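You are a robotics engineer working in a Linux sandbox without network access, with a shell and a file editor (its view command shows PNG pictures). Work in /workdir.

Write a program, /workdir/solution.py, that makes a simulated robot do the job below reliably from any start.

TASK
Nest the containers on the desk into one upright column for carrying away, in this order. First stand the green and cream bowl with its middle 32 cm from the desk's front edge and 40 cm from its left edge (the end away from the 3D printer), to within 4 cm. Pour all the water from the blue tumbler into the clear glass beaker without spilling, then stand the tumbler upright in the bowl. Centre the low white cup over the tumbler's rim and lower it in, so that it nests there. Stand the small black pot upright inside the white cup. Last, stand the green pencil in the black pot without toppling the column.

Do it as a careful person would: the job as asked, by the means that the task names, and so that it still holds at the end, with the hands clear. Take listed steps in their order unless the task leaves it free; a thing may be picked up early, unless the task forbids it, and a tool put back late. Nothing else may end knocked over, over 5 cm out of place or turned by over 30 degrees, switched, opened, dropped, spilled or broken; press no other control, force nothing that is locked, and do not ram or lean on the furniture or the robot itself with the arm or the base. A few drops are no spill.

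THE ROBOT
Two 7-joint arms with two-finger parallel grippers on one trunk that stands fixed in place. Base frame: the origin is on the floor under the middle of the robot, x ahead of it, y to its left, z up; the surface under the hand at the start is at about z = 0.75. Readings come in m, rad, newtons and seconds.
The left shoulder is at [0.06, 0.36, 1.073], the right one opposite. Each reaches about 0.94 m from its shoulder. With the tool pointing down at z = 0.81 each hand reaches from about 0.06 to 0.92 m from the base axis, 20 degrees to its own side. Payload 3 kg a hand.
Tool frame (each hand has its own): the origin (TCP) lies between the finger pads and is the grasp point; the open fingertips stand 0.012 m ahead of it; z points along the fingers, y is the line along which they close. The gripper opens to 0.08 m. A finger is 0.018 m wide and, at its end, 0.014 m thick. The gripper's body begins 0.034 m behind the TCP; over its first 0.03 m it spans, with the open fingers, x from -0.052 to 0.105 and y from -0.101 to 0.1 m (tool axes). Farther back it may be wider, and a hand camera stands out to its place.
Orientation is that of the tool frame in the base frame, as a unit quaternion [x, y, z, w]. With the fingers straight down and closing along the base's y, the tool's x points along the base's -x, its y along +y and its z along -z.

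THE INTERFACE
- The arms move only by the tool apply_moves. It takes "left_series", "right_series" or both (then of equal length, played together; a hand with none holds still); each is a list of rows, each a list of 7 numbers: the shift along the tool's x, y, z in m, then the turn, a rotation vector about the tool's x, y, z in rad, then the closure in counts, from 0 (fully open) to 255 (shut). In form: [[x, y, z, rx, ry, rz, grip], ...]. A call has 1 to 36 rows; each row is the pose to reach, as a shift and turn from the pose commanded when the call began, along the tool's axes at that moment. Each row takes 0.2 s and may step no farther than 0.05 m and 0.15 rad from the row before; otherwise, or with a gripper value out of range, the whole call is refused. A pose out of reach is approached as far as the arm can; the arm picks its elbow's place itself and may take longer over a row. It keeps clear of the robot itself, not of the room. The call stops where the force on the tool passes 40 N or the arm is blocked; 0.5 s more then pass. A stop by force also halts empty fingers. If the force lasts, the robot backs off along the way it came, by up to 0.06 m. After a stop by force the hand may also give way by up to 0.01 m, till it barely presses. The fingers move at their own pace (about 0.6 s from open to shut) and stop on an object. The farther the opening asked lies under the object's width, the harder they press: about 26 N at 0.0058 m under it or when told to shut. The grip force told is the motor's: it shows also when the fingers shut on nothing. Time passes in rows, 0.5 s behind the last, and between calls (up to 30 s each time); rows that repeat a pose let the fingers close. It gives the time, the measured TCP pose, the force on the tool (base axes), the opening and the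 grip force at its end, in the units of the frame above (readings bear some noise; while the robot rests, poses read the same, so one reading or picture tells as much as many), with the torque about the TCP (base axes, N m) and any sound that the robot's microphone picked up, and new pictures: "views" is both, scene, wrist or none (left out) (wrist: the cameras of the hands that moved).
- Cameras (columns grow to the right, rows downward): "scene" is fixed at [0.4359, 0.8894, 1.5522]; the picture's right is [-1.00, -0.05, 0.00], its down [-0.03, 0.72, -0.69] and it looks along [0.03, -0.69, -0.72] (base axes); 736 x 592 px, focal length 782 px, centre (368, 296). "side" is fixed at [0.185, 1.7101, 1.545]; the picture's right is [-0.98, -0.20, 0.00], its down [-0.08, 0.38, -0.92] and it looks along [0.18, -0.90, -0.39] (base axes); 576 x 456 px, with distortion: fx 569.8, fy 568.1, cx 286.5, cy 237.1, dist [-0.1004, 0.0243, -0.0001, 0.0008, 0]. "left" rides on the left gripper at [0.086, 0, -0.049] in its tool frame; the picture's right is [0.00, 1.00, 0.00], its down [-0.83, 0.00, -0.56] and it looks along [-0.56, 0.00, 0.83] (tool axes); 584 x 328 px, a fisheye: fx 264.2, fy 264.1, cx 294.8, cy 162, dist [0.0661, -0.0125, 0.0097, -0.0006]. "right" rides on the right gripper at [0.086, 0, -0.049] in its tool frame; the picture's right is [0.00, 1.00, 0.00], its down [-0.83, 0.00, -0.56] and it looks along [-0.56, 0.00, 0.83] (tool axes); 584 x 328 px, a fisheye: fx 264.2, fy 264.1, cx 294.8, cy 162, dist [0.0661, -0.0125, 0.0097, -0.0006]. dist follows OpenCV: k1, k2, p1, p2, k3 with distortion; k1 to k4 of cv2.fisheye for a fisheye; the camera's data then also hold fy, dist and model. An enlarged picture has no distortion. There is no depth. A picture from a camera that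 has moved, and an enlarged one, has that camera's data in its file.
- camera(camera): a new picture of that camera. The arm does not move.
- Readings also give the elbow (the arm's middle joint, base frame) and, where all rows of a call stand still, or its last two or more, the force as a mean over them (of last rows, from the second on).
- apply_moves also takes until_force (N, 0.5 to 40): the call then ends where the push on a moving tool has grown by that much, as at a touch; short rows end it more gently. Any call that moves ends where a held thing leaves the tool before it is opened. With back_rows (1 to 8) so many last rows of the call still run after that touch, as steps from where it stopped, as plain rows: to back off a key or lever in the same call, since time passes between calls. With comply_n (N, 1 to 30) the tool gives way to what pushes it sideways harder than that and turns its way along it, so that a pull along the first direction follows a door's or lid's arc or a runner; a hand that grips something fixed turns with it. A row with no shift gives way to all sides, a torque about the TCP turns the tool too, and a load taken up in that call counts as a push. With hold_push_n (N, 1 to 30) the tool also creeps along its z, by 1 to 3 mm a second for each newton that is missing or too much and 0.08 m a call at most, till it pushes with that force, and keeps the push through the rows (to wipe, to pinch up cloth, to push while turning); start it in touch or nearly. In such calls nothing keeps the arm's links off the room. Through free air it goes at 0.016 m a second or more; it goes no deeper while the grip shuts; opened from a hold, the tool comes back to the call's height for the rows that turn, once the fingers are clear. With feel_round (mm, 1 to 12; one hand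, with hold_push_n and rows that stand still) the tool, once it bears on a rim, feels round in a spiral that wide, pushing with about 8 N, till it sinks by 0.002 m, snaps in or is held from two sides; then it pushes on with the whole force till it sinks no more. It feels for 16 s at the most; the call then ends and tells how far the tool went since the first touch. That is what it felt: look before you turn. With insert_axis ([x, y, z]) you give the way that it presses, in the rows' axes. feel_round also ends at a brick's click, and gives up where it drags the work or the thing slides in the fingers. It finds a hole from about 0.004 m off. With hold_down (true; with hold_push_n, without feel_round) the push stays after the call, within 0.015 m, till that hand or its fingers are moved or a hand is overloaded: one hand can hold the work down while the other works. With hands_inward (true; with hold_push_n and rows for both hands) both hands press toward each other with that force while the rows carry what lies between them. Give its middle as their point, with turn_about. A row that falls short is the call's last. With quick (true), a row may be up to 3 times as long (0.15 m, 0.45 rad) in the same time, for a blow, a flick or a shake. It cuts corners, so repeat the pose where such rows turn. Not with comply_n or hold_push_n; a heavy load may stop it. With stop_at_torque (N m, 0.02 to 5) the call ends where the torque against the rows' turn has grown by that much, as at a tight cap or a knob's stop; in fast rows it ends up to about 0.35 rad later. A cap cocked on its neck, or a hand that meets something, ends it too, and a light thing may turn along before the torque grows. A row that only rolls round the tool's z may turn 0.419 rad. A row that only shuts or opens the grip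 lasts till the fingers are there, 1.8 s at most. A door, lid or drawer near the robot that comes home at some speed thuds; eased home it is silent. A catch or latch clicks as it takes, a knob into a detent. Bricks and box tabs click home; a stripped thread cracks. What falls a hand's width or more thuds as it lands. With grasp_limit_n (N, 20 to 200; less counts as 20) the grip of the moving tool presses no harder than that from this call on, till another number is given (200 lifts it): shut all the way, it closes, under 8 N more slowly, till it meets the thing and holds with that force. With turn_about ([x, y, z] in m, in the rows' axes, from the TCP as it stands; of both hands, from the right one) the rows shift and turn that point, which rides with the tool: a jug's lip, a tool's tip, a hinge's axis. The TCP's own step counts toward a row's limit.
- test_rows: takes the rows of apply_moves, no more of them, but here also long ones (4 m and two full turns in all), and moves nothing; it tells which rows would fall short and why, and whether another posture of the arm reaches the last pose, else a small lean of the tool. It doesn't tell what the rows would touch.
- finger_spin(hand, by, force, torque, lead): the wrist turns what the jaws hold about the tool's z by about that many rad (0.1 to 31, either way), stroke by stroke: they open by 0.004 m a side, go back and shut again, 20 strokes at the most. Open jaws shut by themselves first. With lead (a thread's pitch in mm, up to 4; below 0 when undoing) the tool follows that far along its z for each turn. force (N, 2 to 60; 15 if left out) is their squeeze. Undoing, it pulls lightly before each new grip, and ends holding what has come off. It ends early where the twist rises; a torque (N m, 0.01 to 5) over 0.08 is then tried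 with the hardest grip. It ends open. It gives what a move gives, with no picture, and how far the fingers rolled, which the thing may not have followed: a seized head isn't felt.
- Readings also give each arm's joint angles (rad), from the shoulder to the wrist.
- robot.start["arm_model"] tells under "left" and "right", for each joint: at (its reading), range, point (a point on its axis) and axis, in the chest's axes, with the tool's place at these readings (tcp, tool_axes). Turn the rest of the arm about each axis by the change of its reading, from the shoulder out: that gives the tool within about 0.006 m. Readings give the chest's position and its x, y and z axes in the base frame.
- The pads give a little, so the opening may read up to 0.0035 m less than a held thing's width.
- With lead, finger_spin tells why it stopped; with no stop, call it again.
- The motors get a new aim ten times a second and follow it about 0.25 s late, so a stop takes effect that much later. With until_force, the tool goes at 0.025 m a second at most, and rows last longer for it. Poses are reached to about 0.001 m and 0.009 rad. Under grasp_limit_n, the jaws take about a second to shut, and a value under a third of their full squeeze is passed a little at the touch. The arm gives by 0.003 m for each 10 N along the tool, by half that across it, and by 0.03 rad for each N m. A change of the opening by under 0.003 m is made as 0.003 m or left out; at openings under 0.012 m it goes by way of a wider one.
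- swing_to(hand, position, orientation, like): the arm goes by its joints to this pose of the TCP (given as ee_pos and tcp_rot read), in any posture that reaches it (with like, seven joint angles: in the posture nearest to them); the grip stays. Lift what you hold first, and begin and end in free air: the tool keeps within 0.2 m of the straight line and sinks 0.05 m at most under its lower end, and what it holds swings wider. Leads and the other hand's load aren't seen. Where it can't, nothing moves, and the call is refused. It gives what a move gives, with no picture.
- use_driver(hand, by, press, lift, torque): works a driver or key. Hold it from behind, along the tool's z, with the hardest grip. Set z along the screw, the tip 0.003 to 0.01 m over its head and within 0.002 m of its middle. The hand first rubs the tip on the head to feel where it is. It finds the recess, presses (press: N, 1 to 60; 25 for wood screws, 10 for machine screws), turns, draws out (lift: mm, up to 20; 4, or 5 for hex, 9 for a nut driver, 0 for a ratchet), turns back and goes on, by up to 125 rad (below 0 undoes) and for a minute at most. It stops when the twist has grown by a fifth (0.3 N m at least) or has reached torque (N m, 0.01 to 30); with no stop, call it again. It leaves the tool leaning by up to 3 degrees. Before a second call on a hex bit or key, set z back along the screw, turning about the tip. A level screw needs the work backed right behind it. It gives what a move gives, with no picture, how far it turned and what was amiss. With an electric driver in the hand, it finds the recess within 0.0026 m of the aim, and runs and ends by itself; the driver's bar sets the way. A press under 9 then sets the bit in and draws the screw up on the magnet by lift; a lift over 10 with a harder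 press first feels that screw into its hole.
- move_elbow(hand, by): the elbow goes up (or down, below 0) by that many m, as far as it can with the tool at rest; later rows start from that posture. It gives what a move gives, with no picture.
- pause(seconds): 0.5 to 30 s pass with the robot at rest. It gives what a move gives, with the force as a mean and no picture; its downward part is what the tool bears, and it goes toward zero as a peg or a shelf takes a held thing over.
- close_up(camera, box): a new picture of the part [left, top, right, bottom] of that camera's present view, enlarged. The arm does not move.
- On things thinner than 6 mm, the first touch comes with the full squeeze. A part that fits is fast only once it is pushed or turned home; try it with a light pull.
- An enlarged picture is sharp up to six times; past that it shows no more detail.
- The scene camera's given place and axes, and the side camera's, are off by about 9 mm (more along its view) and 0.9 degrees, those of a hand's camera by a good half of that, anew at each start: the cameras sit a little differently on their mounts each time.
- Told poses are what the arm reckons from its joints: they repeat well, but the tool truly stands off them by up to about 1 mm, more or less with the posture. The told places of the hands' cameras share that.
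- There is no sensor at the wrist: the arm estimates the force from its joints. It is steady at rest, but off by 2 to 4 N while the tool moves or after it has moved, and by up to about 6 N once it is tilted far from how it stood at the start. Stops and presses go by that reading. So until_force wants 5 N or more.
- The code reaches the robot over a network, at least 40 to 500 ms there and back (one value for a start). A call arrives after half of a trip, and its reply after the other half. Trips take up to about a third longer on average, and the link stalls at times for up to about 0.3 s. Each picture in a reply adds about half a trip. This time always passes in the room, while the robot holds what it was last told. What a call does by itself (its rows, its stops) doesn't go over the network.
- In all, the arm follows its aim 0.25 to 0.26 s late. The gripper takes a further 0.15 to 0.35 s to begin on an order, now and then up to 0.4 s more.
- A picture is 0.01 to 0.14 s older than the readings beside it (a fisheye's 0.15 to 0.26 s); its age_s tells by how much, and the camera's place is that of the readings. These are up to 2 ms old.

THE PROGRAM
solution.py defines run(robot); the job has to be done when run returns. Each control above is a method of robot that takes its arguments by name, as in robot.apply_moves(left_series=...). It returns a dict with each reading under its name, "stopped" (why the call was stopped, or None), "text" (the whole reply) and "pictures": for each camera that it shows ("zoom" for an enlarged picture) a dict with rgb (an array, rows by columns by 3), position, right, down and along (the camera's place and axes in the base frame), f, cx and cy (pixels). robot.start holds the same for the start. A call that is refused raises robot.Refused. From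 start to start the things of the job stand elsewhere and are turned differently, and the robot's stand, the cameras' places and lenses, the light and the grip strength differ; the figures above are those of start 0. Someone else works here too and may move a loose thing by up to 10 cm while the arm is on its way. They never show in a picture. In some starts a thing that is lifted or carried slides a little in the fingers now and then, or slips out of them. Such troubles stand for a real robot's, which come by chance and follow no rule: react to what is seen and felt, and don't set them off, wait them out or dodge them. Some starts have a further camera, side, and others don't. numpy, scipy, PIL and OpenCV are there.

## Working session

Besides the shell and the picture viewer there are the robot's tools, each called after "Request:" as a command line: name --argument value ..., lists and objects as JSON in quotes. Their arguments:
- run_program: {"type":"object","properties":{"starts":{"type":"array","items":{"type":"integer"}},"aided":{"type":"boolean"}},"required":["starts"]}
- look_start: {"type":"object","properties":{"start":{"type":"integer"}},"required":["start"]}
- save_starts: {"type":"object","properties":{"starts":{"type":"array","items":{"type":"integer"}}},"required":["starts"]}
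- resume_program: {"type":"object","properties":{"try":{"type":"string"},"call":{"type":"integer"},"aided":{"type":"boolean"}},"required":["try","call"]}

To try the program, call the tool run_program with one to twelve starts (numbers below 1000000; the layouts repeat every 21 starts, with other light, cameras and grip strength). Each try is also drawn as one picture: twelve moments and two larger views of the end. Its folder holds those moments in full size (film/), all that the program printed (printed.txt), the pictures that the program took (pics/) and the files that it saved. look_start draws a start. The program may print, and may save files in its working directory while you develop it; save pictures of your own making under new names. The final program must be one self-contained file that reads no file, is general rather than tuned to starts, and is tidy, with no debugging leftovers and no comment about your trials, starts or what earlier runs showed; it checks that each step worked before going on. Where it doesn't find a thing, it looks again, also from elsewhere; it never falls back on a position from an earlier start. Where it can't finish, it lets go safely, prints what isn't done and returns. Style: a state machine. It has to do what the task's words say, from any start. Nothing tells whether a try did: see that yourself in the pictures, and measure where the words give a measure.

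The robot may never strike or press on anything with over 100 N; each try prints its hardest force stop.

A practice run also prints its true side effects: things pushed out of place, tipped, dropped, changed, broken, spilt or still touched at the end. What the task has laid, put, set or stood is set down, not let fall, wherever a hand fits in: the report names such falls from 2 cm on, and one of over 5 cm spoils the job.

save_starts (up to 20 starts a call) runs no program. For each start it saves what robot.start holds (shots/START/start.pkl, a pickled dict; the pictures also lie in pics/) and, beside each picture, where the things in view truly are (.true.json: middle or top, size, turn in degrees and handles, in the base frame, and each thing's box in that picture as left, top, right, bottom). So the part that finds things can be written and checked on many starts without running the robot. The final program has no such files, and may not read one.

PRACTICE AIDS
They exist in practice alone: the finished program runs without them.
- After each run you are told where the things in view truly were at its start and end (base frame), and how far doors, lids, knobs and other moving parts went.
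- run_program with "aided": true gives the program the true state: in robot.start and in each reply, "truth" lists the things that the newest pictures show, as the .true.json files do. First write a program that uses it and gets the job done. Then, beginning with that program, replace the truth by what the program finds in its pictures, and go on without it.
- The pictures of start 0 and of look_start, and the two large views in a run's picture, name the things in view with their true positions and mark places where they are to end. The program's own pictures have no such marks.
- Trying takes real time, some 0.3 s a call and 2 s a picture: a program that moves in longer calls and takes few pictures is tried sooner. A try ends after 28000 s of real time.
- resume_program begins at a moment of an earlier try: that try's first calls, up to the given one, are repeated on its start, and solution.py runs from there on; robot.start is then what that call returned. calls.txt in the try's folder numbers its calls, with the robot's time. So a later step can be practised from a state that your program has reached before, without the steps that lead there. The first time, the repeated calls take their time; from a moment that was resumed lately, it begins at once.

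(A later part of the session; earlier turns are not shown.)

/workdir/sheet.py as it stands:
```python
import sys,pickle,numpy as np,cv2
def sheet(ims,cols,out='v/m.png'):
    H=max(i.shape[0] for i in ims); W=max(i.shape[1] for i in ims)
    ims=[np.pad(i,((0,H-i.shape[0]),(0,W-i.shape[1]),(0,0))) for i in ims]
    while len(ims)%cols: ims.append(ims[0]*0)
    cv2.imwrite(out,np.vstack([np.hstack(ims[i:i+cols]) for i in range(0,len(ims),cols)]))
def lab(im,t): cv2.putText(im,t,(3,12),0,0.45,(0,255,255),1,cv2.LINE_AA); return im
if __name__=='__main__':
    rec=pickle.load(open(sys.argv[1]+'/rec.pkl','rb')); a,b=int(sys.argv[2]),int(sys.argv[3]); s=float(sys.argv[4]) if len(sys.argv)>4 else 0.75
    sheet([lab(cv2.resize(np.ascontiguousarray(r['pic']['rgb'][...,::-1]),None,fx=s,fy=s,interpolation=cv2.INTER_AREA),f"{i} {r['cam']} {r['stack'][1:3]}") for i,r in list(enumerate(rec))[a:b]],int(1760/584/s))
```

```bash
cd /workdir && cat src/c_plan.py
```

```text
# --------------------------------------------------------------------------------------------
# Planning

YAWS = np.radians(np.arange(-255, 256, 15.0))
CARRY_HEIGHT = 0.02
HOVER = 0.10
POUR_TILTS = np.radians(np.linspace(0, 104, 19))
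DRY_POSES = 7
SWERVES = np.radians([0, -30, 30, -45, 45])
PALM_CLEARANCE = 0.0297
TURN_COST = 0.25


def poses_at(positions, yaw, pitch, roll=0.0):
    return np.column_stack([positions, *np.broadcast_arrays(yaw, pitch, roll)])


def tip_depth(pitch):
    """How far the lowest corner of the fingers lies under the tool's origin."""
    return FINGER_TIP * np.cos(pitch) + FINGER_HALF_WIDTH * np.abs(np.sin(pitch))


def grips(thing):
    """The tool poses from which a thing can be taken, and the opening to come with."""
    shape = thing.shape
    opening = min(2 * shape.rim_radius + 0.026, FULL_OPENING)
    if not thing.upright:
        return lying_grips(thing), opening
    if shape is BOWL:
        yaw, side = pose_grid(YAWS, [-1, 1])
        wall = thing.top + (shape.rim_radius - 0.004) * heading(yaw + side * np.pi / 2) - 0.015 * UP
        return poses_at(wall, yaw, 0.0, side * np.radians(12)), 0.04
    if shape is TUMBLER:
        yaw, pitch = pose_grid(YAWS, np.radians([-30, -42, -55]))
        ahead = np.interp(-pitch, np.radians([30, 42, 55]), [0.003, 0.004, 0.006])
        depth = (PALM_CLEARANCE + ahead + shape.rim_radius * np.sin(pitch)) / np.cos(pitch)
        poses = poses_at(thing.top - np.outer(depth, UP), yaw, pitch)
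        return shifted(poses, -ahead[:, None] * frame(poses)[..., 2]), opening
    yaw, pitch = pose_grid(YAWS, np.radians(np.arange(-40, 41, 10)))
    depth = 0.0135 - tip_depth(pitch)
    return poses_at(thing.top - np.outer(depth, UP) - 0.004 * np.sin(pitch)[:, None] * heading(yaw), yaw, pitch), opening


def lying_grips(thing):
    """Grips that lean toward the end that is to be on top, so that the hand can stand it up."""
    poses = []
    for lying in (thing, thing.reversed()) if thing.shape is PENCIL else (thing,):
        from_top = [0.035, 0.05] if thing.shape is PENCIL else [0.3 * thing.shape.height]
        half_turns, lean, back = pose_grid(np.arange(-2, 3), np.radians([15, 25, 35, 45]), from_top)
        toward_foot = np.arctan2(-lying.axis[1], -lying.axis[0])
        pads = lying.top - np.outer(back, lying.axis) - 0.005 * np.outer(np.sin(lean), heading(toward_foot))
        pads[:, 2] = np.maximum(pads[:, 2] + 0.003, DESK_Z + 0.0007 + tip_depth(lean))
        poses.append(poses_at(pads, toward_foot + np.pi * half_turns, np.where(half_turns % 2, -lean, lean)))
    poses = np.concatenate(poses)
    return poses[np.abs(poses[:, 3]) <= YAWS[-1]]


def as_held(thing, pose):
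    """The thing in tool axes.  Of a pencil, the end toward the hand counts as the top."""
    held = thing.in_tool(pose)
    return held.reversed() if thing.shape is PENCIL and held.axis[2] > 0 else held


def standing_poses(held, foot, yaws):
    """The tool poses at which a held thing stands upright with its foot at a point."""
    poses = poses_at(np.zeros((len(yaws), 3)), yaws, *tilt_of(held.axis))
    return shifted(poses, foot - frame(poses) @ held.foot)


def pouring_paths(held, beaker, yaws, swerve):
    """For each yaw, the poses that tip the held tumbler with its lip over the beaker.
    The water leaves on the camera's side, `swerve` off the middle between the fingers."""
    stages = np.radians([0, 30, 45, 60, 90])
    short_of_middle = np.interp(POUR_TILTS, stages, [0.054, 0.021, 0.014, 0.012, 0.012])
    over_rim = np.interp(POUR_TILTS, stages, [CARRY_HEIGHT + 0.003, 0.040, 0.034, 0.027, 0.021])
    over_rim += 0.008 * np.sin(swerve) ** 2 * np.sin(POUR_TILTS)
    toward = heading(np.pi + swerve)
    upright = frame([0, 0, 0, 0, *tilt_of(held.axis)])
    lip = held.top + TUMBLER.rim_radius * toward @ upright
    path = np.array([pose_from(over * UP - short * toward - axes @ lip, axes, 0.0) for short, over, axes
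                     in zip(short_of_middle, over_rim, turn(np.cross(UP, toward), POUR_TILTS) @ upright)])
    positions = beaker.top + path[:, :3] @ np.swapaxes(turn(UP, yaws), 1, 2)
    return np.concatenate([positions, path[:, 3:] + np.multiply.outer(yaws, [1, 0, 0])[:, None]], 2)


def strain(gap, slack):
    """The cost of passing obstacles by `gap` metres and joint limits by `slack` radians."""
    cost = 0.02 / np.clip(gap, 1e-3, 0.05) + 0.3 / np.clip(slack, 1e-3, 0.8)
    return np.where((gap > 0.003) & (slack > 0.06), cost, np.inf)


class Planner:
    """Chooses grips, placings and ways that keep the arm in reach and clear of the room."""

    def __init__(self, room):
        self.room = room

    def path_costs(self, arm, paths, gap):
        """The cost of each path, given the gap that the hand has along it."""
        costs = np.full(len(paths), np.inf)
        clear = gap > 0.003
        if clear.any():
            postures, slack = arm.trace_afresh(paths[clear])
            link_gap = self.room.gap(arm.links(postures)).min(1)
            costs[clear] = strain(np.minimum(gap[clear], 0.4 * link_gap), slack.min(1))
        return costs

    def grip_costs(self, arm, thing):
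        poses, opening = grips(thing)
        paths = raised(poses[:, None], np.array([0, 0.03, 0.06, HOVER]))
        gap = self.room.gap(carried(paths, np.concatenate([HAND, fingers(opening)])), [thing.shape])
        gap = np.minimum(gap, height_over_desk(carried(paths, HAND))).min(1)
        return poses, self.path_costs(arm, paths, gap) + (poses[:, 4] ** 2 * 1.5 if thing.upright else 0)

    def standing_costs(self, arm, held, foot):
        """For each yaw, the cost of lowering the held thing onto `foot` and leaving it."""
        paths = raised(standing_poses(held, foot, YAWS)[:, None], np.array([0, 0.04, 0.085]))
        skip = [held.shape]
        tips = fingers(min(2 * held.shape.rim_radius + 0.02, FULL_OPENING))
        gap = np.minimum(self.room.gap(carried(paths, HAND), skip),
                         self.room.gap(carried(paths, tips), skip + self.room.stacked))
        return self.path_costs(arm, paths, np.minimum(gap, height_over_desk(carried(paths, HAND))).min(1))

    def pours(self, arm, held):
        """All paths for pouring, swerve by swerve and yaw by yaw, and their costs."""
        paths = np.concatenate([pouring_paths(held, self.room.things[BEAKER], YAWS, swerve) for swerve in SWERVES])
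        hand = carried(paths[:, ::2], np.concatenate([HAND, fingers(2 * TUMBLER.rim_radius)]))
        tumbler = carried(paths[:, ::2], held.spheres())
        gap = np.minimum(self.room.gap(hand, [TUMBLER]), self.room.gap(tumbler, [TUMBLER, BEAKER])).min(1)
        over_desk = self.room.within_desk(tumbler[:, 0, 0, :3], TUMBLER.foot_radius)
        costs = self.path_costs(arm, paths[:, ::2], gap) + np.where(over_desk, 0, 1.5)
        return paths, costs + np.repeat(SWERVES ** 2, len(YAWS))

    def pouring_costs(self, arm, held):
        """For each yaw, the cost of the best way to pour."""
        return self.pours(arm, held)[1].reshape(len(SWERVES), -1).min(0)

    def best_grip(self, arms, thing, stages):
        """The arm and pose for taking a thing, such that all later stages can be done too.
        A stage is a function of the arm and the held thing that gives a cost for each yaw."""
        best, choice = np.inf, None
        turning = TURN_COST * np.abs(YAWS[:, None] - YAWS)
        for arm in arms:
            poses, costs = self.grip_costs(arm, thing)
            outlook = {}
            for index in np.argsort(costs):
                pose = poses[index]
                cost = costs[index] + 0.4 * TURN_COST * abs(pose[3] - arm.pose[3])
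                if cost + 0.75 * len(stages) >= best:
                    continue
                held = as_held(thing, pose)
                key = (*np.round(held.foot, 2), *np.round(held.axis, 1))
                if key not in outlook:
                    outlook[key] = np.zeros(len(YAWS))
                    for stage in reversed(stages):
                        outlook[key] = stage(arm, held) + (outlook[key] + turning).min(1)
                cost += (outlook[key] + TURN_COST * np.abs(YAWS - pose[3])).min()
                if cost < best:
                    best, choice = cost, (arm, pose)
        if choice is None:
            raise Setback(f"no arm has a clear grip on the {thing.shape.name}")
        return choice

    @staticmethod
    def ranked(arm, goals, costs, purpose):
        """The indices of the goals that can be used, the easiest first."""
        total = costs + TURN_COST * np.abs(goals[:, 3] - arm.pose[3])
        order = np.argsort(total)[:np.isfinite(total).sum()]
        if not len(order):
            raise Setback(f"the {arm.side} arm has no clear way to {purpose}")
        return order

    @staticmethod
    def tracks(start, goal):
        """Level tracks from start to goal: the straight one and others that bow to the side."""
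        part = np.linspace(0, 1, 41)
        line = np.linspace(start, goal, len(part))
        along = unit((goal - start) * [1, 1, 0, 0, 0, 0] + [1e-6, 0, 0, 0, 0, 0])[:3]
        bows = [np.zeros_like(part)]
        for peak in (0.15, 0.5, 0.85):
            bump = np.interp(part, [0, max(peak - 0.15, 0.12), min(peak + 0.15, 0.88), 1], [0, 1, 1, 0])
            bows += [width * side * bump for width in (0.03, 0.06, 0.10, 0.16) for side in (-1, 1)]
        return shifted(line, np.multiply.outer(bows, np.cross(UP, along)))

    def way(self, arm, goal):
        """Waypoints to a goal, or None.  A held thing stays low and goes round what it can."""
        start, held = arm.pose, arm.held
        spheres = np.concatenate([HAND, fingers(max(arm.width, FULL_OPENING * (1 - arm.closure / SHUT)))]
                                 + ([held.spheres()] if held else []))
        skip = [held.shape] if held else []
        paths = self.tracks(start, goal)
        steps = np.diff(paths, axis=1)
        strides = np.linalg.norm(steps[..., :2], axis=2) + 0.08 * np.linalg.norm(steps[..., 3:], axis=2)
        gone = np.pad(np.cumsum(strides, 1), ((0, 0), (1, 0)))
        left = gone[:, -1:] - gone
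        widest = 0.02 if held else 0.04
        first, last = np.clip(self.room.gap(carried(np.array([start, goal]), spheres), skip) - 0.001, 0.002, widest)
        margin = np.minimum(np.minimum(first + 0.2 * gone, last + 0.2 * left), widest)

        body = carried(paths, spheres)
        lowest = paths[..., 2] - height_over_desk(body) + CARRY_HEIGHT if held else paths[..., 2]
        need = np.maximum(lowest, paths[..., 2] + self.room.lift_needed(body, margin, skip))
        need[:, 0], need[:, -1] = np.maximum(need[:, 0], start[2]), np.maximum(need[:, -1], goal[2])
        need = ndimage.maximum_filter1d(need, 3, axis=1)
        paths[..., 2] = (need[:, None, :] - 1.5 * np.abs(gone[:, :, None] - gone[:, None, :])).max(2)

        climb = paths[..., 2] - lowest
        costs = gone[:, -1] + np.abs(np.diff(paths[..., 2])).sum(1)
        if held:
            off_desk = ~self.room.within_desk(paths[..., :3] + frame(paths) @ held.middle, 0.02)
            costs += ((20 * climb + 10 * off_desk)[:, 1:] * strides).sum(1)
        paths = np.concatenate([np.linspace(np.broadcast_to(start, paths[:, 0].shape), paths[:, 0], 3, axis=1)[:, 1:],
                                paths[:, 1:], np.broadcast_to(goal, paths[:, :1].shape)], 1)
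        postures, slack = arm.trace(paths, arm.read("joint angles"))
        gap, link_gap = self.room.gap(carried(paths, spheres), skip), self.room.gap(arm.links(postures))
        usable = ((gap[:, 2:-1] > 0.001).all(1) & (slack[:, 2:] > 0.02).all(1)
                  & (link_gap.min(1) > np.minimum(link_gap[:, 0] - 0.003, 0.01)))
        return paths[np.argmin(np.where(usable, costs, np.inf))] if usable.any() else None
```

```bash
cd /workdir && cat src/d_job.py
```

```text
# --------------------------------------------------------------------------------------------
# The job

class State(Enum):
    SURVEY = auto()
    MAKE_ROOM = auto()
    PLACE_BOWL = auto()
    POUR = auto()
    STAND_TUMBLER = auto()
    NEST_CUP = auto()
    STAND_POT = auto()
    STAND_PENCIL = auto()
    INSPECT = auto()
    RECOVER = auto()
    DONE = auto()
    GIVE_UP = auto()


STACKING = {TUMBLER: State.STAND_TUMBLER, CUP: State.NEST_CUP, POT: State.STAND_POT, PENCIL: State.STAND_PENCIL}
MOST_SETBACKS = 12
MOST_REGRIPS = 2
TOUCH = 7.0
EARLY_TOUCH = 0.025
HIGH = 1.04

# Views of the desk for the left hand, which the right hand mirrors, and shifts for looking from elsewhere.
SURVEY_POSES = np.array([(0.47, 0.22, 1.11, 0, -20, 0), (0.56, 0.24, 1.10, 0, 0, 0),
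                         (0.56, 0.22, 1.10, -90, -20, 0), (0.52, 0.18, 1.10, -175, -14, 0)]) * [1, 1, 1, *np.radians([1, 1, 1])]
SURVEY_MIRROR = 0.17
SURVEY_SHIFTS = np.array([(0, 0, 0), (0.04, -0.04, 0), (-0.04, -0.03, 0.01)])


class Job:
    """The state machine.  Each state's method gives the next state or raises a Setback."""

    def __init__(self, robot):
        self.link = Link(robot)
        self.arms = [Arm(self.link, "left"), Arm(self.link, "right")]
        self.room = Room()
        self.eyes = Eyes(self.link, self.room)
        self.planner = Planner(self.room)
        self.poured = False
        self.setbacks = 0
        self.surveys = 0
        self.regrips = Counter()

    def run(self):
        steps = {
            State.SURVEY: self.survey,
            State.MAKE_ROOM: self.make_room,
            State.PLACE_BOWL: self.place_bowl,
            State.POUR: self.pour,
            State.STAND_TUMBLER: lambda: self.stack(TUMBLER),
            State.NEST_CUP: lambda: self.stack(CUP),
            State.STAND_POT: lambda: self.stack(POT),
            State.STAND_PENCIL: lambda: self.stack(PENCIL),
            State.INSPECT: self.inspect,
            State.RECOVER: self.recover,
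        }
        state = State.SURVEY
        while state in steps:
            print(state.name)
            try:
                state = steps[state]()
            except Setback as setback:
                print(f"  setback: {setback}")
                self.setbacks += 1
                state = State.RECOVER if self.setbacks <= MOST_SETBACKS else State.GIVE_UP
        for arm in self.arms:
            with suppress(Setback):
                self.let_go(arm)
                self.park(arm)
        self.report()

    def next_state(self):
        """The first step of the job that is not done yet, if its things have been found."""
        if BOWL not in self.room.stacked:
            state, needs = State.PLACE_BOWL, [BOWL]
        elif not self.poured:
            state, needs = State.POUR, [TUMBLER, BEAKER]
        elif len(self.room.stacked) < len(COLUMN):
            shape = COLUMN[len(self.room.stacked)]
            state, needs = STACKING[shape], [shape]
        else:
            return State.INSPECT
        at_hand = [*self.room.things, *[arm.held.shape for arm in self.arms if arm.held]]
        return state if all(shape in at_hand for shape in needs) else State.GIVE_UP

    def report(self):
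        undone = [] if self.room.corner is not None and self.room.bowl_is_placed() else ["the bowl is not at its place"]
        undone += [] if self.poured else ["the water is not poured"]
        undone += [f"the {shape.name} is not in the column" for shape in STACKING if shape not in self.room.stacked]
        print(f"Not done: {'; '.join(undone)}." if undone else "The column stands.")

    # ---- states

    def survey(self):
        """Look over the desk with both hands, and again from elsewhere while something is missing."""
        for _ in SURVEY_SHIFTS:
            poses = shifted(SURVEY_POSES, SURVEY_SHIFTS[self.surveys % len(SURVEY_SHIFTS)])
            self.surveys += 1
            views = []
            for arm in self.arms:
                self.clear_for(arm)
                self.rise(arm)
                arm.aim_opening(FULL_OPENING)
                for pose in poses if arm.side == "left" else poses * [1, -1, 1, -1, 1, 1] + [0, SURVEY_MIRROR, 0, 0, 0, 0]:
                    arm.go(pose, FREE)
                    views.append(self.eyes.look(arm))
            self.eyes.survey(views)
            if all(shape in self.room.things for shape in (*COLUMN, BEAKER)):
                break
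        return self.next_state()

    def make_room(self):
        """Set aside a thing that stands on the bowl's place."""
        shape = self.in_the_way(self.bowl_place())[0]
        foot = self.free_place(shape)
        arm = self.take(shape, lambda arm, held: self.planner.standing_costs(arm, held, foot))
        self.put_on_desk(arm, lambda: foot)
        return State.PLACE_BOWL

    def place_bowl(self):
        foot = self.bowl_place()
        if self.in_the_way(foot):
            return State.MAKE_ROOM
        arm = self.take(BOWL, lambda arm, held: self.planner.standing_costs(arm, held, foot))
        self.put_on_desk(arm, self.bowl_place)
        if not self.room.bowl_is_placed():
            raise Setback("the bowl is not at its place")
        self.room.stacked = [BOWL]
        return self.next_state()

    def pour(self):
        arm = self.take(TUMBLER, self.planner.pouring_costs,
                        lambda arm, held: self.planner.standing_costs(arm, held, self.room.seat(TUMBLER)))
        for _ in range(4):
            beaker = self.room.things[BEAKER]
            paths, costs = self.planner.pours(arm, arm.held)
            order = self.planner.ranked(arm, paths[:, 0], costs, "pour")
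            swerve, yaw = divmod(order[self.travel(arm, paths[order, 0], BRIMFUL)], len(YAWS))
            self.eyes.refresh(self.check_grip(arm), BEAKER)
            if self.room.things[BEAKER].distance_to(beaker) < 0.006:
                break
        else:
            raise Setback("the beaker does not stay where it was seen")
        self.tip(arm, pouring_paths(arm.held, self.room.things[BEAKER], YAWS, SWERVES[swerve])[yaw])
        self.check_width(arm, TUMBLER)
        if water_level(self.eyes.look(arm), arm.held.in_base(arm.pose)):
            raise Setback("there is water left in the tumbler")
        self.poured = True
        return self.next_state()

    def stack(self, shape):
        """Put the next thing into the column."""
        def seat():
            if shape is TUMBLER and not self.room.bowl_is_placed():
                raise Setback("the bowl is no longer at its place")
            return self.room.seat(shape)

        arm = self.take(shape, lambda arm, held: self.planner.standing_costs(arm, held, seat()))
        self.put(arm, seat, over=self.room.stacked)
        view = self.eyes.look(arm)
        self.eyes.refresh(view, BOWL)
        if not self.eyes.seek_in_column([view], shape):
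            raise Setback(f"the {shape.name} is not seen in the column")
        return self.next_state()

    def inspect(self):
        """Look at the finished column from above."""
        arm = max(self.arms, key=lambda arm: arm.pose[0])
        yaws = np.radians([0, 45, -45, 90, -90])
        self.travel(arm, poses_at(self.room.things[BOWL].foot + 0.25 * UP - 0.09 * heading(yaws), yaws, 0.0), FREE)
        view = self.eyes.look(arm)
        self.eyes.refresh(view, BOWL)
        self.eyes.check_column([view])
        if len(self.room.stacked) < len(COLUMN):
            raise Setback("the column is not seen whole")
        return State.DONE

    def recover(self):
        for arm in self.arms:
            self.let_go(arm)
        return State.SURVEY

    # ---- places

    def bowl_place(self):
        """The place asked for, or up to 15 mm beside it where that leaves more room."""
        x, y = pose_grid(*[np.linspace(-0.015, 0.015, 7)] * 2)
        feet = self.room.on_desk(BOWL_SPOT[0] + x, BOWL_SPOT[1] + y)
        room = np.minimum(self.room.gap(as_spheres(feet), [BOWL]) - BOWL.rim_radius, 0.025)
        off = np.hypot(x, y)
        if room[off <= 0.015].max() < 0.014:
            return self.room.on_desk(*BOWL_SPOT)
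        return feet[np.argmax(np.where(off <= 0.015, room - 0.3 * off, -1))]

    def in_the_way(self, foot):
        """The things of the column that a bowl standing at `foot` would come too near."""
        bowl = np.array([[*foot, BOWL.rim_radius]])
        return [shape for shape in COLUMN[1:]
                if self.room.gap(bowl, [other for other in self.room.things if other is not shape]) < 0.013]

    def room_at(self, feet, shape):
        """The gap that a thing would have around it at each place; none where the desk is not bare."""
        usable = self.room.within_desk(feet, shape.rim_radius + 0.005) & self.eyes.is_bare(feet, shape.foot_radius)
        return np.where(usable, self.room.gap(as_spheres(feet), [shape]) - shape.rim_radius, 0.0)

    def free_place(self, shape):
        """A spot on the desk, near the thing and well clear of all else and of the bowl's place."""
        feet = self.room.on_desk(*pose_grid(np.arange(0.09, 0.40, 0.015), np.arange(-0.62, -0.1, 0.015)))
        from_bowl = np.linalg.norm(feet - self.room.on_desk(*BOWL_SPOT), axis=1) - BOWL.rim_radius - shape.rim_radius
        room = np.minimum(self.room_at(feet, shape), from_bowl)
        if room.max() < 0.025:
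            raise Setback(f"there is no free place for the {shape.name}")
        worth = np.minimum(room, 0.06) - 0.15 * np.linalg.norm(feet - self.room.things[shape].foot, axis=1)
        return feet[np.argmax(np.where(room >= 0.025, worth, -1))]

    # ---- moving an arm

    def travel(self, arm, goals, pace):
        """Go to the first of the goals that has a clear way, and give its index."""
        for index, goal in enumerate(np.array(goals, float)[:8]):
            way = self.planner.way(arm, goal)
            if way is not None:
                arm.go(way, pace)
                return index
        raise Setback(f"the {arm.side} arm has no clear way")

    def rise(self, arm):
        """Bring a hand to the free air over the desk."""
        if arm.parked:
            arm.go(arm.gate, FREE)
        elif arm.pose[2] < HIGH:
            self.travel(arm, [[0.42, 0.09 + 0.19 * arm.outward, 1.08, 0, 0, 0], raised(arm.pose, 1.08 - arm.pose[2])], FREE)

    def park(self, arm):
        if not arm.parked:
            self.rise(arm)
            arm.go(np.array([arm.gate, arm.rest]), FREE)

    def clear_for(self, arm):
        for other in self.arms:
            if other is not arm:
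                self.park(other)

    # ---- taking

    def approach(self, shape, stages):
        """Bring an open hand to just over a thing, looking on the way.  Gives the arm and the grip."""
        for _ in range(5):
            planned = dict(self.room.things)
            arm, pose = self.planner.best_grip(self.arms, planned[shape], stages)
            self.clear_for(arm)
            arm.aim_opening(grips(planned[shape])[1])
            self.travel(arm, [raised(pose, HOVER)], FREE)
            for height in (0.038, None):
                self.eyes.refresh(self.eyes.look(arm), shape)
                if any(self.room.things[other].distance_to(thing) > 0.012 for other, thing in planned.items()):
                    arm.go(raised(arm.pose, pose[2] + HOVER - arm.pose[2]), CARRY)
                    break
                poses = grips(self.room.things[shape])[0]
                pose = poses[np.argmin(np.linalg.norm(poses - pose, axis=1))]
                if height is None:
                    return arm, pose
                arm.go(raised(pose, height), CARRY)
        raise Setback(f"the {shape.name} does not stay where it was seen")

    def take(self, shape, *stages):
        """Grip a thing and lift it just off the desk, unless it is held already.  Gives the arm."""
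        for arm in self.arms:
            if arm.held:
                return arm
        arm, pose = self.approach(shape, stages)
        planned = self.room.things[shape]
        arm.go(raised(pose, 0.033), CREEP)
        if arm.glide(pose, CREEP, until_force=TOUCH + 2) and arm.pose[2] > pose[2] + 0.002:
            raise Setback(f"the fingers met something on the way down to the {shape.name}")
        self.eyes.refresh(self.eyes.look(arm), shape)
        if self.room.things[shape].distance_to(planned) > 0.007:
            raise Setback(f"the {shape.name} is no longer between the fingers")
        arm.set_opening(0)
        self.check_width(arm, shape)
        arm.held, arm.taken_at = as_held(self.room.things.pop(shape), arm.pose), arm.pose
        if shape is not BOWL:
            arm.held = arm.held.moved(-arm.held.middle * [0, 1, 0])
        arm.go(raised(arm.pose, CARRY_HEIGHT), CREEP)
        self.check_grip(arm)
        return arm

    @staticmethod
    def check_width(arm, shape):
        least, most = (EMPTY_GRIP, 0.012) if shape is BOWL else (1.6 * shape.rim_radius - 0.002, 2 * shape.rim_radius + 0.005)
        if not least < arm.width < most:
            raise Setback(f"the {shape.name} is not between the fingers")

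    def check_grip(self, arm):
        """See that the held thing still sits well in the fingers.  Gives the picture."""
        shape = arm.held.shape
        self.check_width(arm, shape)
        view = self.eyes.look(arm)
        slide = self.eyes.slide(view)
        if slide > 0.0065:
            arm.held = arm.held.in_base(arm.pose).moved(-slide * UP).in_tool(arm.pose)
            self.regrips[shape] += 1
            if self.regrips[shape] <= MOST_REGRIPS:
                raise Setback(f"the {shape.name} slid in the fingers")
        return view

    # ---- pouring and putting

    def tip(self, arm, path):
        """Tip the tumbler along the path, let it drain, and right it the same way."""
        beaker = self.room.things[BEAKER]
        try:
            arm.go(path[:DRY_POSES], POURING)
            self.eyes.refresh(self.eyes.look(arm), BEAKER)
            if self.room.things[BEAKER].distance_to(beaker) > 0.012:
                raise Setback("the beaker is no longer under the tumbler's lip")
            arm.go(path[DRY_POSES:], POURING)
            self.link.call("pause", seconds=3.0)
        finally:
            arm.go(path[np.argmin(np.linalg.norm(path - arm.pose, axis=1))::-1], BRIMFUL)

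    def put(self, arm, foot, over=()):
        """Stand the held thing with its foot at the point that the function `foot` gives,
        coming down from above the things `over`."""
        shape = arm.held.shape
        pace = BRIMFUL if shape is TUMBLER and not self.poured else CARRY
        clear = max([self.room.things[other].top[2] - foot()[2] for other in over], default=0.0)
        for _ in range(4):
            planned = foot()
            goals = raised(standing_poses(arm.held, planned, YAWS), clear + CARRY_HEIGHT)
            order = self.planner.ranked(arm, goals, self.planner.standing_costs(arm, arm.held, planned), f"stand the {shape.name}")
            yaw = YAWS[order[self.travel(arm, goals[order], pace)]]
            self.check_width(arm, shape)
            self.eyes.refresh(self.eyes.look(arm), BOWL if over else None)
            if np.linalg.norm(foot() - planned) < 0.008:
                break
        else:
            raise Setback(f"the place for the {shape.name} does not stay where it was seen")
        seated = standing_poses(arm.held, foot(), np.array([yaw]))[0]
        arm.go(raised(seated, clear + 0.014), CREEP)
        lowest = raised(seated, -0.004)
        if TUMBLER in over:
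            lowest[2] = max(lowest[2], self.room.things[TUMBLER].top[2] + 0.001 + tip_depth(seated[4]))
        arm.glide(lowest, CREEP, until_force=TOUCH)
        if arm.width > EMPTY_GRIP and arm.pose[2] > max(lowest[2], seated[2]) + EARLY_TOUCH:
            arm.go(raised(seated, clear + CARRY_HEIGHT), CREEP)
            raise Setback(f"the {shape.name} met something on the way down")
        self.check_width(arm, shape)
        self.release(arm)

    def put_on_desk(self, arm, foot):
        shape = arm.held.shape
        self.put(arm, foot)
        self.room.note(Thing(shape, foot(), UP))
        self.eyes.refresh(self.eyes.look(arm), shape)

    @staticmethod
    def release(arm):
        """Open the fingers and draw the hand back."""
        shape, arm.held = arm.held.shape, None
        arm.set_opening(0.04 if shape is BOWL else arm.width + 0.018)
        pose = arm.pose
        if shape is PENCIL:
            pose = shifted(pose, -0.05 * frame(pose)[:, 2])
            arm.go(np.array([pose, raised(pose, 0.03)]), CREEP)
        else:
            arm.go(raised(pose, 0.03), CREEP)
            arm.go(raised(pose, 0.085), CARRY)

    def set_down(self, arm):
        """Set the held thing down where it is if the desk is free there, or else where it was taken."""
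        def lowered(pose):
            return raised(pose, -height_over_desk(carried(pose, arm.held.spheres())))

        thing = arm.held.in_base(lowered(arm.pose))
        if not (thing.upright and thing.shape is not PENCIL and self.room_at(thing.foot[None], thing.shape)[0] > 0.005):
            way = self.planner.way(arm, raised(lowered(arm.taken_at), CARRY_HEIGHT))
            if way is not None:
                arm.go(way, BRIMFUL)
        arm.glide(raised(lowered(arm.pose), -0.004), CREEP, until_force=TOUCH)
        self.release(arm)

    def let_go(self, arm):
        """Set down whatever the hand still holds, open it and lift it clear."""
        if arm.pose[2] > HIGH and not arm.held:
            return
        self.link.call("pause", seconds=1.0)
        if arm.held and arm.width > EMPTY_GRIP:
            self.set_down(arm)
            return
        arm.held = None
        if arm.closure == SHUT and arm.width > EMPTY_GRIP:
            arm.set_opening(arm.width + 0.018)
        arm.go(raised(arm.pose, 0.06), CARRY)


def run(robot):
    Job(robot).run()
```

```bash
cd /workdir && cat vt.py t20.py sm.py lg.sh; ls runs; ls runs/014_start22; grep -n "#11[0-9] \|MOVED\|setback" runs/014_start22/log.txt | head -40
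```

```text
"""vision test helpers"""
import pickle,glob,numpy as np,cv2,shim,main as M
from sheet import sheet,lab
from scipy.spatial.transform import Rotation as Rot
def load(run): return pickle.load(open(f'runs/{run}/rec.pkl','rb'))
RUNS=sorted(f.split('/')[1] for f in glob.glob('runs/01[12]*/rec.pkl'))
def truth(r):
    return {getattr(M,shim.NAMES[n]):shim.true_thing(M,n,t) for n,t in r['truth'].items() if n in shim.NAMES}
def pose(r):
    h=r['cam']; return M.pose_from(np.array(r['L'][h+'_ee_pos']),Rot.from_quat(r['L'][h+'_tcp_rot']).as_matrix(),0.)
def held(r):
    if r['cam'] in r['held']:
        n,f,a=r['held'][r['cam']]; return M.Thing([s for s in M.COLUMN if s.name==n][0],f,a)
def view(r,mounts):
    v=M.View(r['pic'],mounts[r['cam']],pose(r),r['L'][r['cam']+'_width'],held(r)); v.rgb=r['pic']['rgb']; return v
SH={'place_bowl':M.BOWL,'pour':M.TUMBLER}
def target(r):
    for k in SH:
        if k in r['stack']: return SH[k]
    return M.COLUMN[len(r['stacked'])] if len(r['stacked'])<5 else None
def draw(v,things,s=1.5,g=0.6,dots=True):
    im=(255*(v.rgb[...,::-1]/255)**g).astype(np.uint8); m=np.isnan(v.logs[...,0]); im[m]=im[m]//2+np.uint8([60,0,60])
    im=cv2.resize(im,None,fx=s,fy=s,interpolation=cv2.INTER_CUBIC)
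    for t in things:
        p,n,sh=M.outline(t,v.place,36)
        for u in v.project(p[sh]):
            if abs(u).max()<2000: cv2.circle(im,tuple((((u+.5)*s-.5)*16).astype(int)),16,(0,0,255),-1,cv2.LINE_AA,4)
    return im
def setup(run):
    rec=load(run); room=M.Room(); E=M.Eyes(None,room); E.survey([view(r,E.mounts) for r in rec[:8]]); return rec,room,E
def crop(v,things,c,half=.07,n=280,g=.5):
    u=v.project(c[None])[0]
    if not(0<u[0]<584 and 0<u[1]<328): return np.zeros((n,n,3),np.uint8)
    s=n/(2*half*264/np.linalg.norm(c-v.place)); A=np.float32([[s,0,n/2-s*u[0]],[0,s,n/2-s*u[1]]])
    im=(255*np.clip(v.rgb[...,::-1]/160,0,1)**g).astype(np.uint8); m=np.isnan(v.logs[...,0]); im[m]=im[m]//2+np.uint8([60,0,60])
    im=cv2.warpAffine(im,A,(n,n),flags=cv2.INTER_CUBIC)
    for t in things:
        p,_,sh=M.outline(t,v.place,40)
        for w in v.project(p[sh]): cv2.circle(im,tuple((((w-u)*s+n/2)*16).astype(int)),14,(0,0,255),-1,cv2.LINE_AA,4)
    return im
from vt import *
rec,room,E=setup('014_start22'); ims=[]
print(rec[46]['truth']['printed pot'])
for k in (39,47,55):
    vs=[view(r,E.mounts) for r in rec[k:k+8]]; T=truth(rec[k+7])
    room.things={s:t for s,t in T.items() if s is not M.POT}; sc=E.screened(vs,M.POT)
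    ax=M.unit(np.array([.68-.656,.117-.108,0])); t=M.Thing(M.POT,np.array([.68,.117,.768])-.029*ax,ax)
    f=M.refit(sc,t,M.LYING); r=M.refit(sc,t.reversed(),M.LYING)
    st=E.search(sc,M.POT,False,None); ly=E.search(sc,M.POT,True,None)
    for n,x in(('true',t),('fit',f),('rev',r),('stand',st),('lie',ly)): print(k,n,x.middle,x.axis,round(M.merit(sc,x),2),round(M.evidence(sc,x),2),round(M.in_view(sc,x),1))
    if k<50: ims+=[crop(v,[t] if k==47 else [],t.middle) for v in sc]
sheet(ims,4)
import sys,re,glob,numpy as np
for d in sorted(sum((glob.glob(f'runs/{a}*') for a in sys.argv[1:]),[]),key=lambda s:(s[:8],int(s.split('start')[1]))):
    L=open(d+'/log.txt').read().split('\n'); o=[]; mins={}; errs={}
    for l in L:
        m=re.search(r'pic(\d+) (\w+) m=([\d.]+) iv=([\d.]+)',l)
        if m and float(m[4])>=.3:
            if float(m[3])<mins.get(m[2],(9,))[0]: mins[m[2]]=(float(m[3]),m[1])
            e=re.search(m[2][:3]+r' \[(-?\d+),(-?\d+),(-?\d+)\]',l.split('|')[1])
            if e: errs[m[2]]=max(errs.get(m[2],0),round(np.hypot(int(e[1]),int(e[2]))))
        if 'setback' in l or 'Not done' in l or 'Error' in l or ('!!' in l and 'changed by as much' not in l): o.append(l.strip()[:150])
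        m=re.search(r'slide (-?[\d.]+)',l)
        if m and abs(float(m[1]))>4: o.append('slide '+m[1])
        m=re.search(r'MOVED (\D+) (\[.*\]) -> (\[.*\]) tilt (\S+)',l)
        if m:
            v=np.array(eval(m[3]))-eval(m[2])
            if np.linalg.norm(v[:2])>0.02 or np.linalg.norm(v)>0.02: o.append(f"MOVED {m[1]} {(v*1000).round().astype(int).tolist()} tilt {m[4]}")
    print(d[5:],' '.join(f"{k[:3]} {v[0]}@{v[1]}/{errs.get(k,'')}mm" for k,v in mins.items()),L[-3][:30],L[-2]); [print('     ',x) for x in o]
grep -v '^    #' $1/log.txt | grep -v 'force on the tool changed' | sed 's/      eyes //' | cut -c1-190
003_start0
004_start0
005_start0
006_start0
006_start21
006_start42
007_start0
008_start0
008_start21
009_start21
010_start0
011_start0
011_start1
011_start2
011_start4
012_start10
012_start11
012_start3
012_start5
012_start6
012_start7
012_start8
012_start9
013_start12
013_start13
013_start14
013_start15
014_start16
014_start17
014_start18
014_start19
014_start20
014_start22
014_start24
014_start25
calls.txt
film
film.png
log.txt
main_used.py
pics
printed.txt
rec.pkl
solution.py
47:      ** MOVED bowl [0.701, -0.179, 0.783] -> [0.705, -0.175, 0.783] tilt 1
109:      ** MOVED desiccant cup [0.679, 0.004, 0.841] -> [0.679, 0.004, 0.832] tilt 1
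119:    #110 t=226.5 take<stack r n=3 p=[0.583, 0.133, 0.84] w=0.0619 ypr=[-30.0, -0.0, -0.0] q=[0.6, 0.8, 0.2, 1.5, -0.2, 0.9, 1.4]
120:    #111 t=228.8 take<stack r n=7 p=[0.582, 0.133, 0.806] w=0.0619 ypr=[-30.0, -0.0, -0.0] q=[0.6, 0.9, 0.2, 1.5, -0.2, 0.8, 1.4]
122:    #113 t=231.1 set_opening<take<stack r n=3 p=[0.582, 0.133, 0.806] w=0.0353 ypr=[-30.0, 0.0, -0.0] q=[0.6, 0.9, 0.2, 1.5, -0.2, 0.8, 1.4]
123:    #114 t=232.7 take<stack r n=5 p=[0.582, 0.133, 0.826] w=0.0353 ypr=[-30.0, 1.0, 0.0] q=[0.6, 0.8, 0.2, 1.5, -0.2, 0.9, 1.4] heldErr=[1.0, 0.0, -0.0] tilt=0
125:    #116 t=235.1 travel<put<stack r n=13 p=[0.632, 0.064, 0.911] w=0.0 ypr=[-30.0, 1.0, 0.0] q=[0.5, 0.7, 0.2, 1.5, -0.2, 1.0, 1.3] heldErr=[-9.0, 72.0, 115.0] tilt=90
127:  setback: the right arm stopped: stopped in row 8 (right hand): the held thing left the tool; the commanded pose is now the measured one
129:    #117 t=236.7 let_go<recover r n=0 p=[0.632, 0.065, 0.911] w=0.0 ypr=[-30.0, 0.0, 0.0] q=[0.5, 0.7, 0.2, 1.5, -0.2, 1.0, 1.3] heldErr=[-13.0, 70.0, 116.0] tilt=93
130:    #118 t=238.5 let_go<recover r n=6 p=[0.632, 0.065, 0.971] w=0.0 ypr=[-30.0, 1.0, 0.0] q=[0.5, 0.6, 0.2, 1.5, -0.1, 1.1, 1.2]
132:    #119 t=241.5 travel<rise<park r n=11 p=[0.42, -0.1, 1.08] w=0.0 ypr=[-30.0, 1.0, 0.0] q=[0.4, -0.3, 0.2, 2.4, 0.1, 1.1, 0.6]
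151:  setback: no arm has a clear grip on the pot
172:  setback: no arm has a clear grip on the pot
193:  setback: no arm has a clear grip on the pot
214:  setback: no arm has a clear grip on the pot
235:  setback: no arm has a clear grip on the pot
256:  setback: no arm has a clear grip on the pot
277:  setback: no arm has a clear grip on the pot
298:  setback: no arm has a clear grip on the pot
319:  setback: no arm has a clear grip on the pot
340:  setback: no arm has a clear grip on the pot
361:  setback: no arm has a clear grip on the pot
382:  setback: no arm has a clear grip on the pot
```

View /workdir/runs/014_start22/film.png

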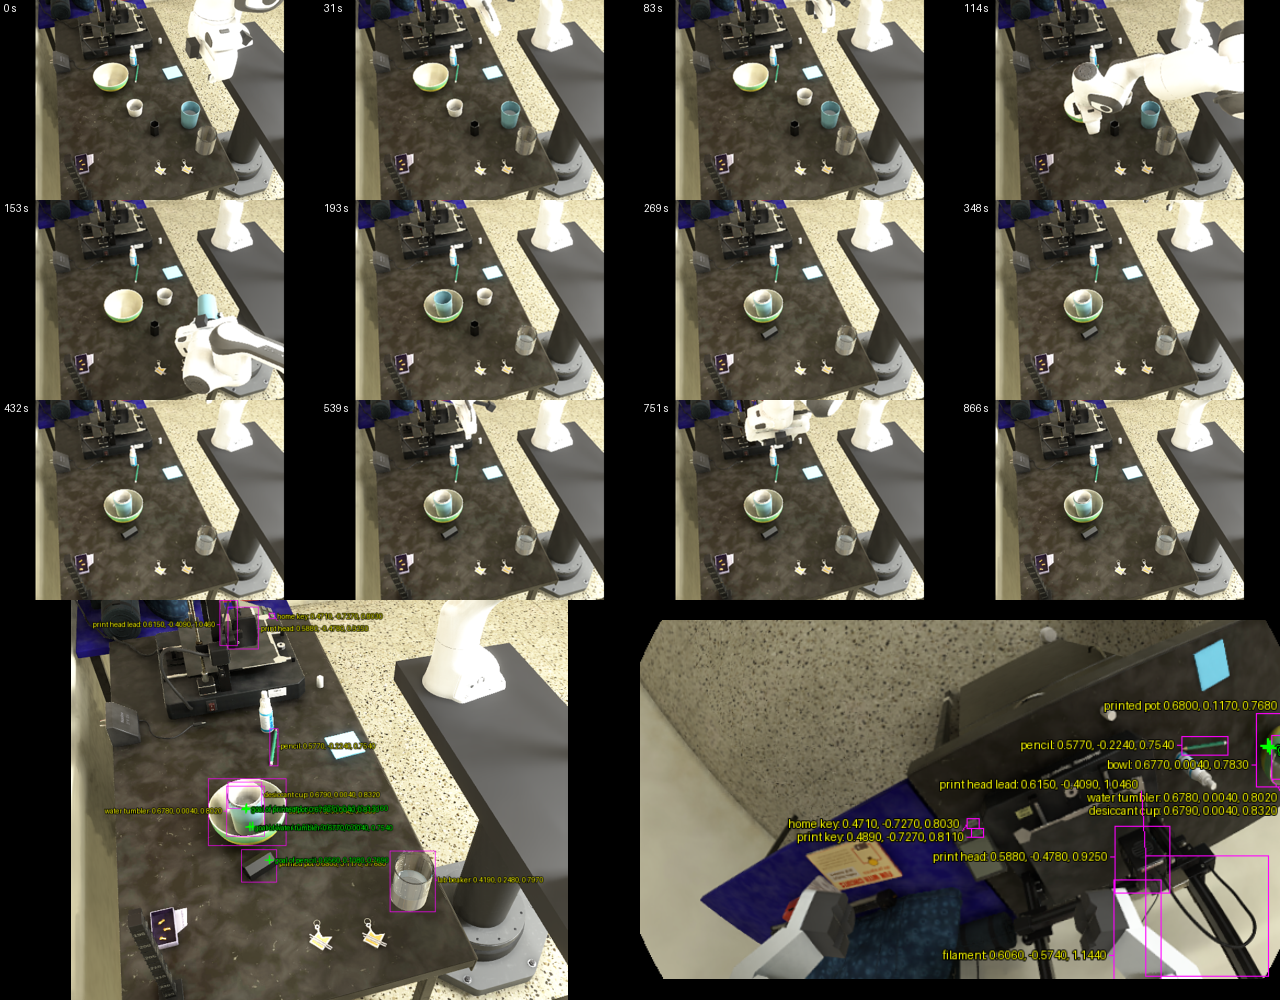

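```bash
cd /workdir && sed -n 110,135p runs/014_start22/log.txt | cut -c1-220; cat runs/014_start22/printed.txt | head -40; sed -n 112,122p runs/014_start22/calls.txt | cut -c1-200; cat sheet.py
```

```text
    #103 t=218.2 release<put<stack r n=6 p=[0.68, 0.003, 0.891] w=0.0801 ypr=[-30.0, -0.0, 0.0] q=[0.4, 0.7, 0.2, 1.5, -0.1, 1.0, 1.1]
    #104 t=220.0 release<put<stack r n=6 p=[0.68, 0.003, 0.946] w=0.0801 ypr=[-30.0, -0.0, 0.0] q=[0.4, 0.7, 0.2, 1.4, -0.1, 1.1, 1.1]
      eyes pic34 bowl m=1.00 iv=1.00 | bow [1,0,-1] tum [1,0,-1] bea [2,1,0] cup - pot [0,1,0] pen [1,1,0] spr [2,-2,0]
      in column? cup True
STAND_POT
    #106 t=223.1 travel<approach<take r n=8 p=[0.582, 0.132, 0.907] w=0.0619 ypr=[-30.0, -0.0, 0.0] q=[0.6, 0.7, 0.2, 1.5, -0.2, 1.0, 1.4]
      eyes pic35 pot m=0.79 iv=1.00 | bow [1,0,-1] tum [1,0,-1] bea [2,1,0] cup [0,0,-6] pot [0,1,0] pen [1,1,0] spr [2,-2,0]
    #108 t=225.1 approach<take<stack r n=6 p=[0.583, 0.134, 0.844] w=0.0619 ypr=[-30.0, -0.0, -0.0] q=[0.6, 0.8, 0.2, 1.5, -0.2, 0.9, 1.4]
      eyes pic36 pot m=0.87 iv=1.00 | bow [1,0,-1] tum [1,0,-1] bea [2,1,0] cup [0,0,-6] pot [0,1,0] pen [1,1,0] spr [2,-2,0]
    #110 t=226.5 take<stack r n=3 p=[0.583, 0.133, 0.84] w=0.0619 ypr=[-30.0, -0.0, -0.0] q=[0.6, 0.8, 0.2, 1.5, -0.2, 0.9, 1.4]
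    #111 t=228.8 take<stack r n=7 p=[0.582, 0.133, 0.806] w=0.0619 ypr=[-30.0, -0.0, -0.0] q=[0.6, 0.9, 0.2, 1.5, -0.2, 0.8, 1.4]
      eyes pic37 pot m=0.95 iv=0.73 | bow [1,0,-1] tum [1,0,-1] bea [2,1,0] cup [0,0,-6] pot [1,1,0] pen [1,1,0] spr [2,-2,0]
    #113 t=231.1 set_opening<take<stack r n=3 p=[0.582, 0.133, 0.806] w=0.0353 ypr=[-30.0, 0.0, -0.0] q=[0.6, 0.9, 0.2, 1.5, -0.2, 0.8, 1.4]
    #114 t=232.7 take<stack r n=5 p=[0.582, 0.133, 0.826] w=0.0353 ypr=[-30.0, 1.0, 0.0] q=[0.6, 0.8, 0.2, 1.5, -0.2, 0.9, 1.4] heldErr=[1.0, 0.0, -0.0] tilt=0
      slide 0.0
    #116 t=235.1 travel<put<stack r n=13 p=[0.632, 0.064, 0.911] w=0.0 ypr=[-30.0, 1.0, 0.0] q=[0.5, 0.7, 0.2, 1.5, -0.2, 1.0, 1.3] heldErr=[-9.0, 72.0, 115.0] tilt=90
      !! stopped in row 8 (right hand): the held thing left the tool; the commanded pose is now the measured one
  setback: the right arm stopped: stopped in row 8 (right hand): the held thing left the tool; the commanded pose is now the measured one
RECOVER
    #117 t=236.7 let_go<recover r n=0 p=[0.632, 0.065, 0.911] w=0.0 ypr=[-30.0, 0.0, 0.0] q=[0.5, 0.7, 0.2, 1.5, -0.2, 1.0, 1.3] heldErr=[-13.0, 70.0, 116.0] tilt=93
    #118 t=238.5 let_go<recover r n=6 p=[0.632, 0.065, 0.971] w=0.0 ypr=[-30.0, 1.0, 0.0] q=[0.5, 0.6, 0.2, 1.5, -0.1, 1.1, 1.2]
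SURVEY
    #119 t=241.5 travel<rise<park r n=11 p=[0.42, -0.1, 1.08] w=0.0 ypr=[-30.0, 1.0, 0.0] q=[0.4, -0.3, 0.2, 2.4, 0.1, 1.1, 0.6]
    #120 t=246.1 park<clear_for<survey r n=20 p=[0.239, -0.62, 1.169] w=0.0 ypr=[0.0, -0.0, -0.0] q=[-0.0, -1.0, -0.6, 2.5, -0.5, 1.6, 0.1]
    #121 t=248.9 rise<survey l n=11 p=[0.33, 0.36, 1.17] w=0.0801 ypr=[29.0, -0.0, -0.0] q=[-0.6, -1.1, 0.4, 2.6, 0.4, 1.6, -0.4]
    #122 t=251.5 survey l n=10 p=[0.509, 0.179, 1.11] w=0.0801 ypr=[0.0, 0.0, 0.0] q=[-1.0, -0.0, 1.3, 1.9, 0.1, 1.6, 0.3]
setbacks 13 stacked 3
112 228.8 s camera
113 231.1 s apply_moves
114 232.7 s apply_moves
115 232.8 s camera
116 235.1 s apply_moves
117 236.7 s pause
118 238.5 s apply_moves
119 241.5 s apply_moves
120 246.1 s apply_moves
121 248.9 s apply_moves
122 251.5 s apply_moves
import sys,pickle,numpy as np,cv2
def sheet(ims,cols,out='v/m.png'):
    H=max(i.shape[0] for i in ims); W=max(i.shape[1] for i in ims)
    ims=[np.pad(i,((0,H-i.shape[0]),(0,W-i.shape[1]),(0,0))) for i in ims]
    while len(ims)%cols: ims.append(ims[0]*0)
    cv2.imwrite(out,np.vstack([np.hstack(ims[i:i+cols]) for i in range(0,len(ims),cols)]))
def lab(im,t): cv2.putText(im,t,(3,12),0,0.45,(0,255,255),1,cv2.LINE_AA); return im
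if __name__=='__main__':
    rec=pickle.load(open(sys.argv[1]+'/rec.pkl','rb')); a,b=int(sys.argv[2]),int(sys.argv[3]); s=float(sys.argv[4]) if len(sys.argv)>4 else 0.75
    sheet([lab(cv2.resize(np.ascontiguousarray(r['pic']['rgb'][...,::-1]),None,fx=s,fy=s,interpolation=cv2.INTER_AREA),f"{i} {r['cam']} {r['stack'][1:3]}") for i,r in list(enumerate(rec))[a:b]],int(1760/584/s))
```

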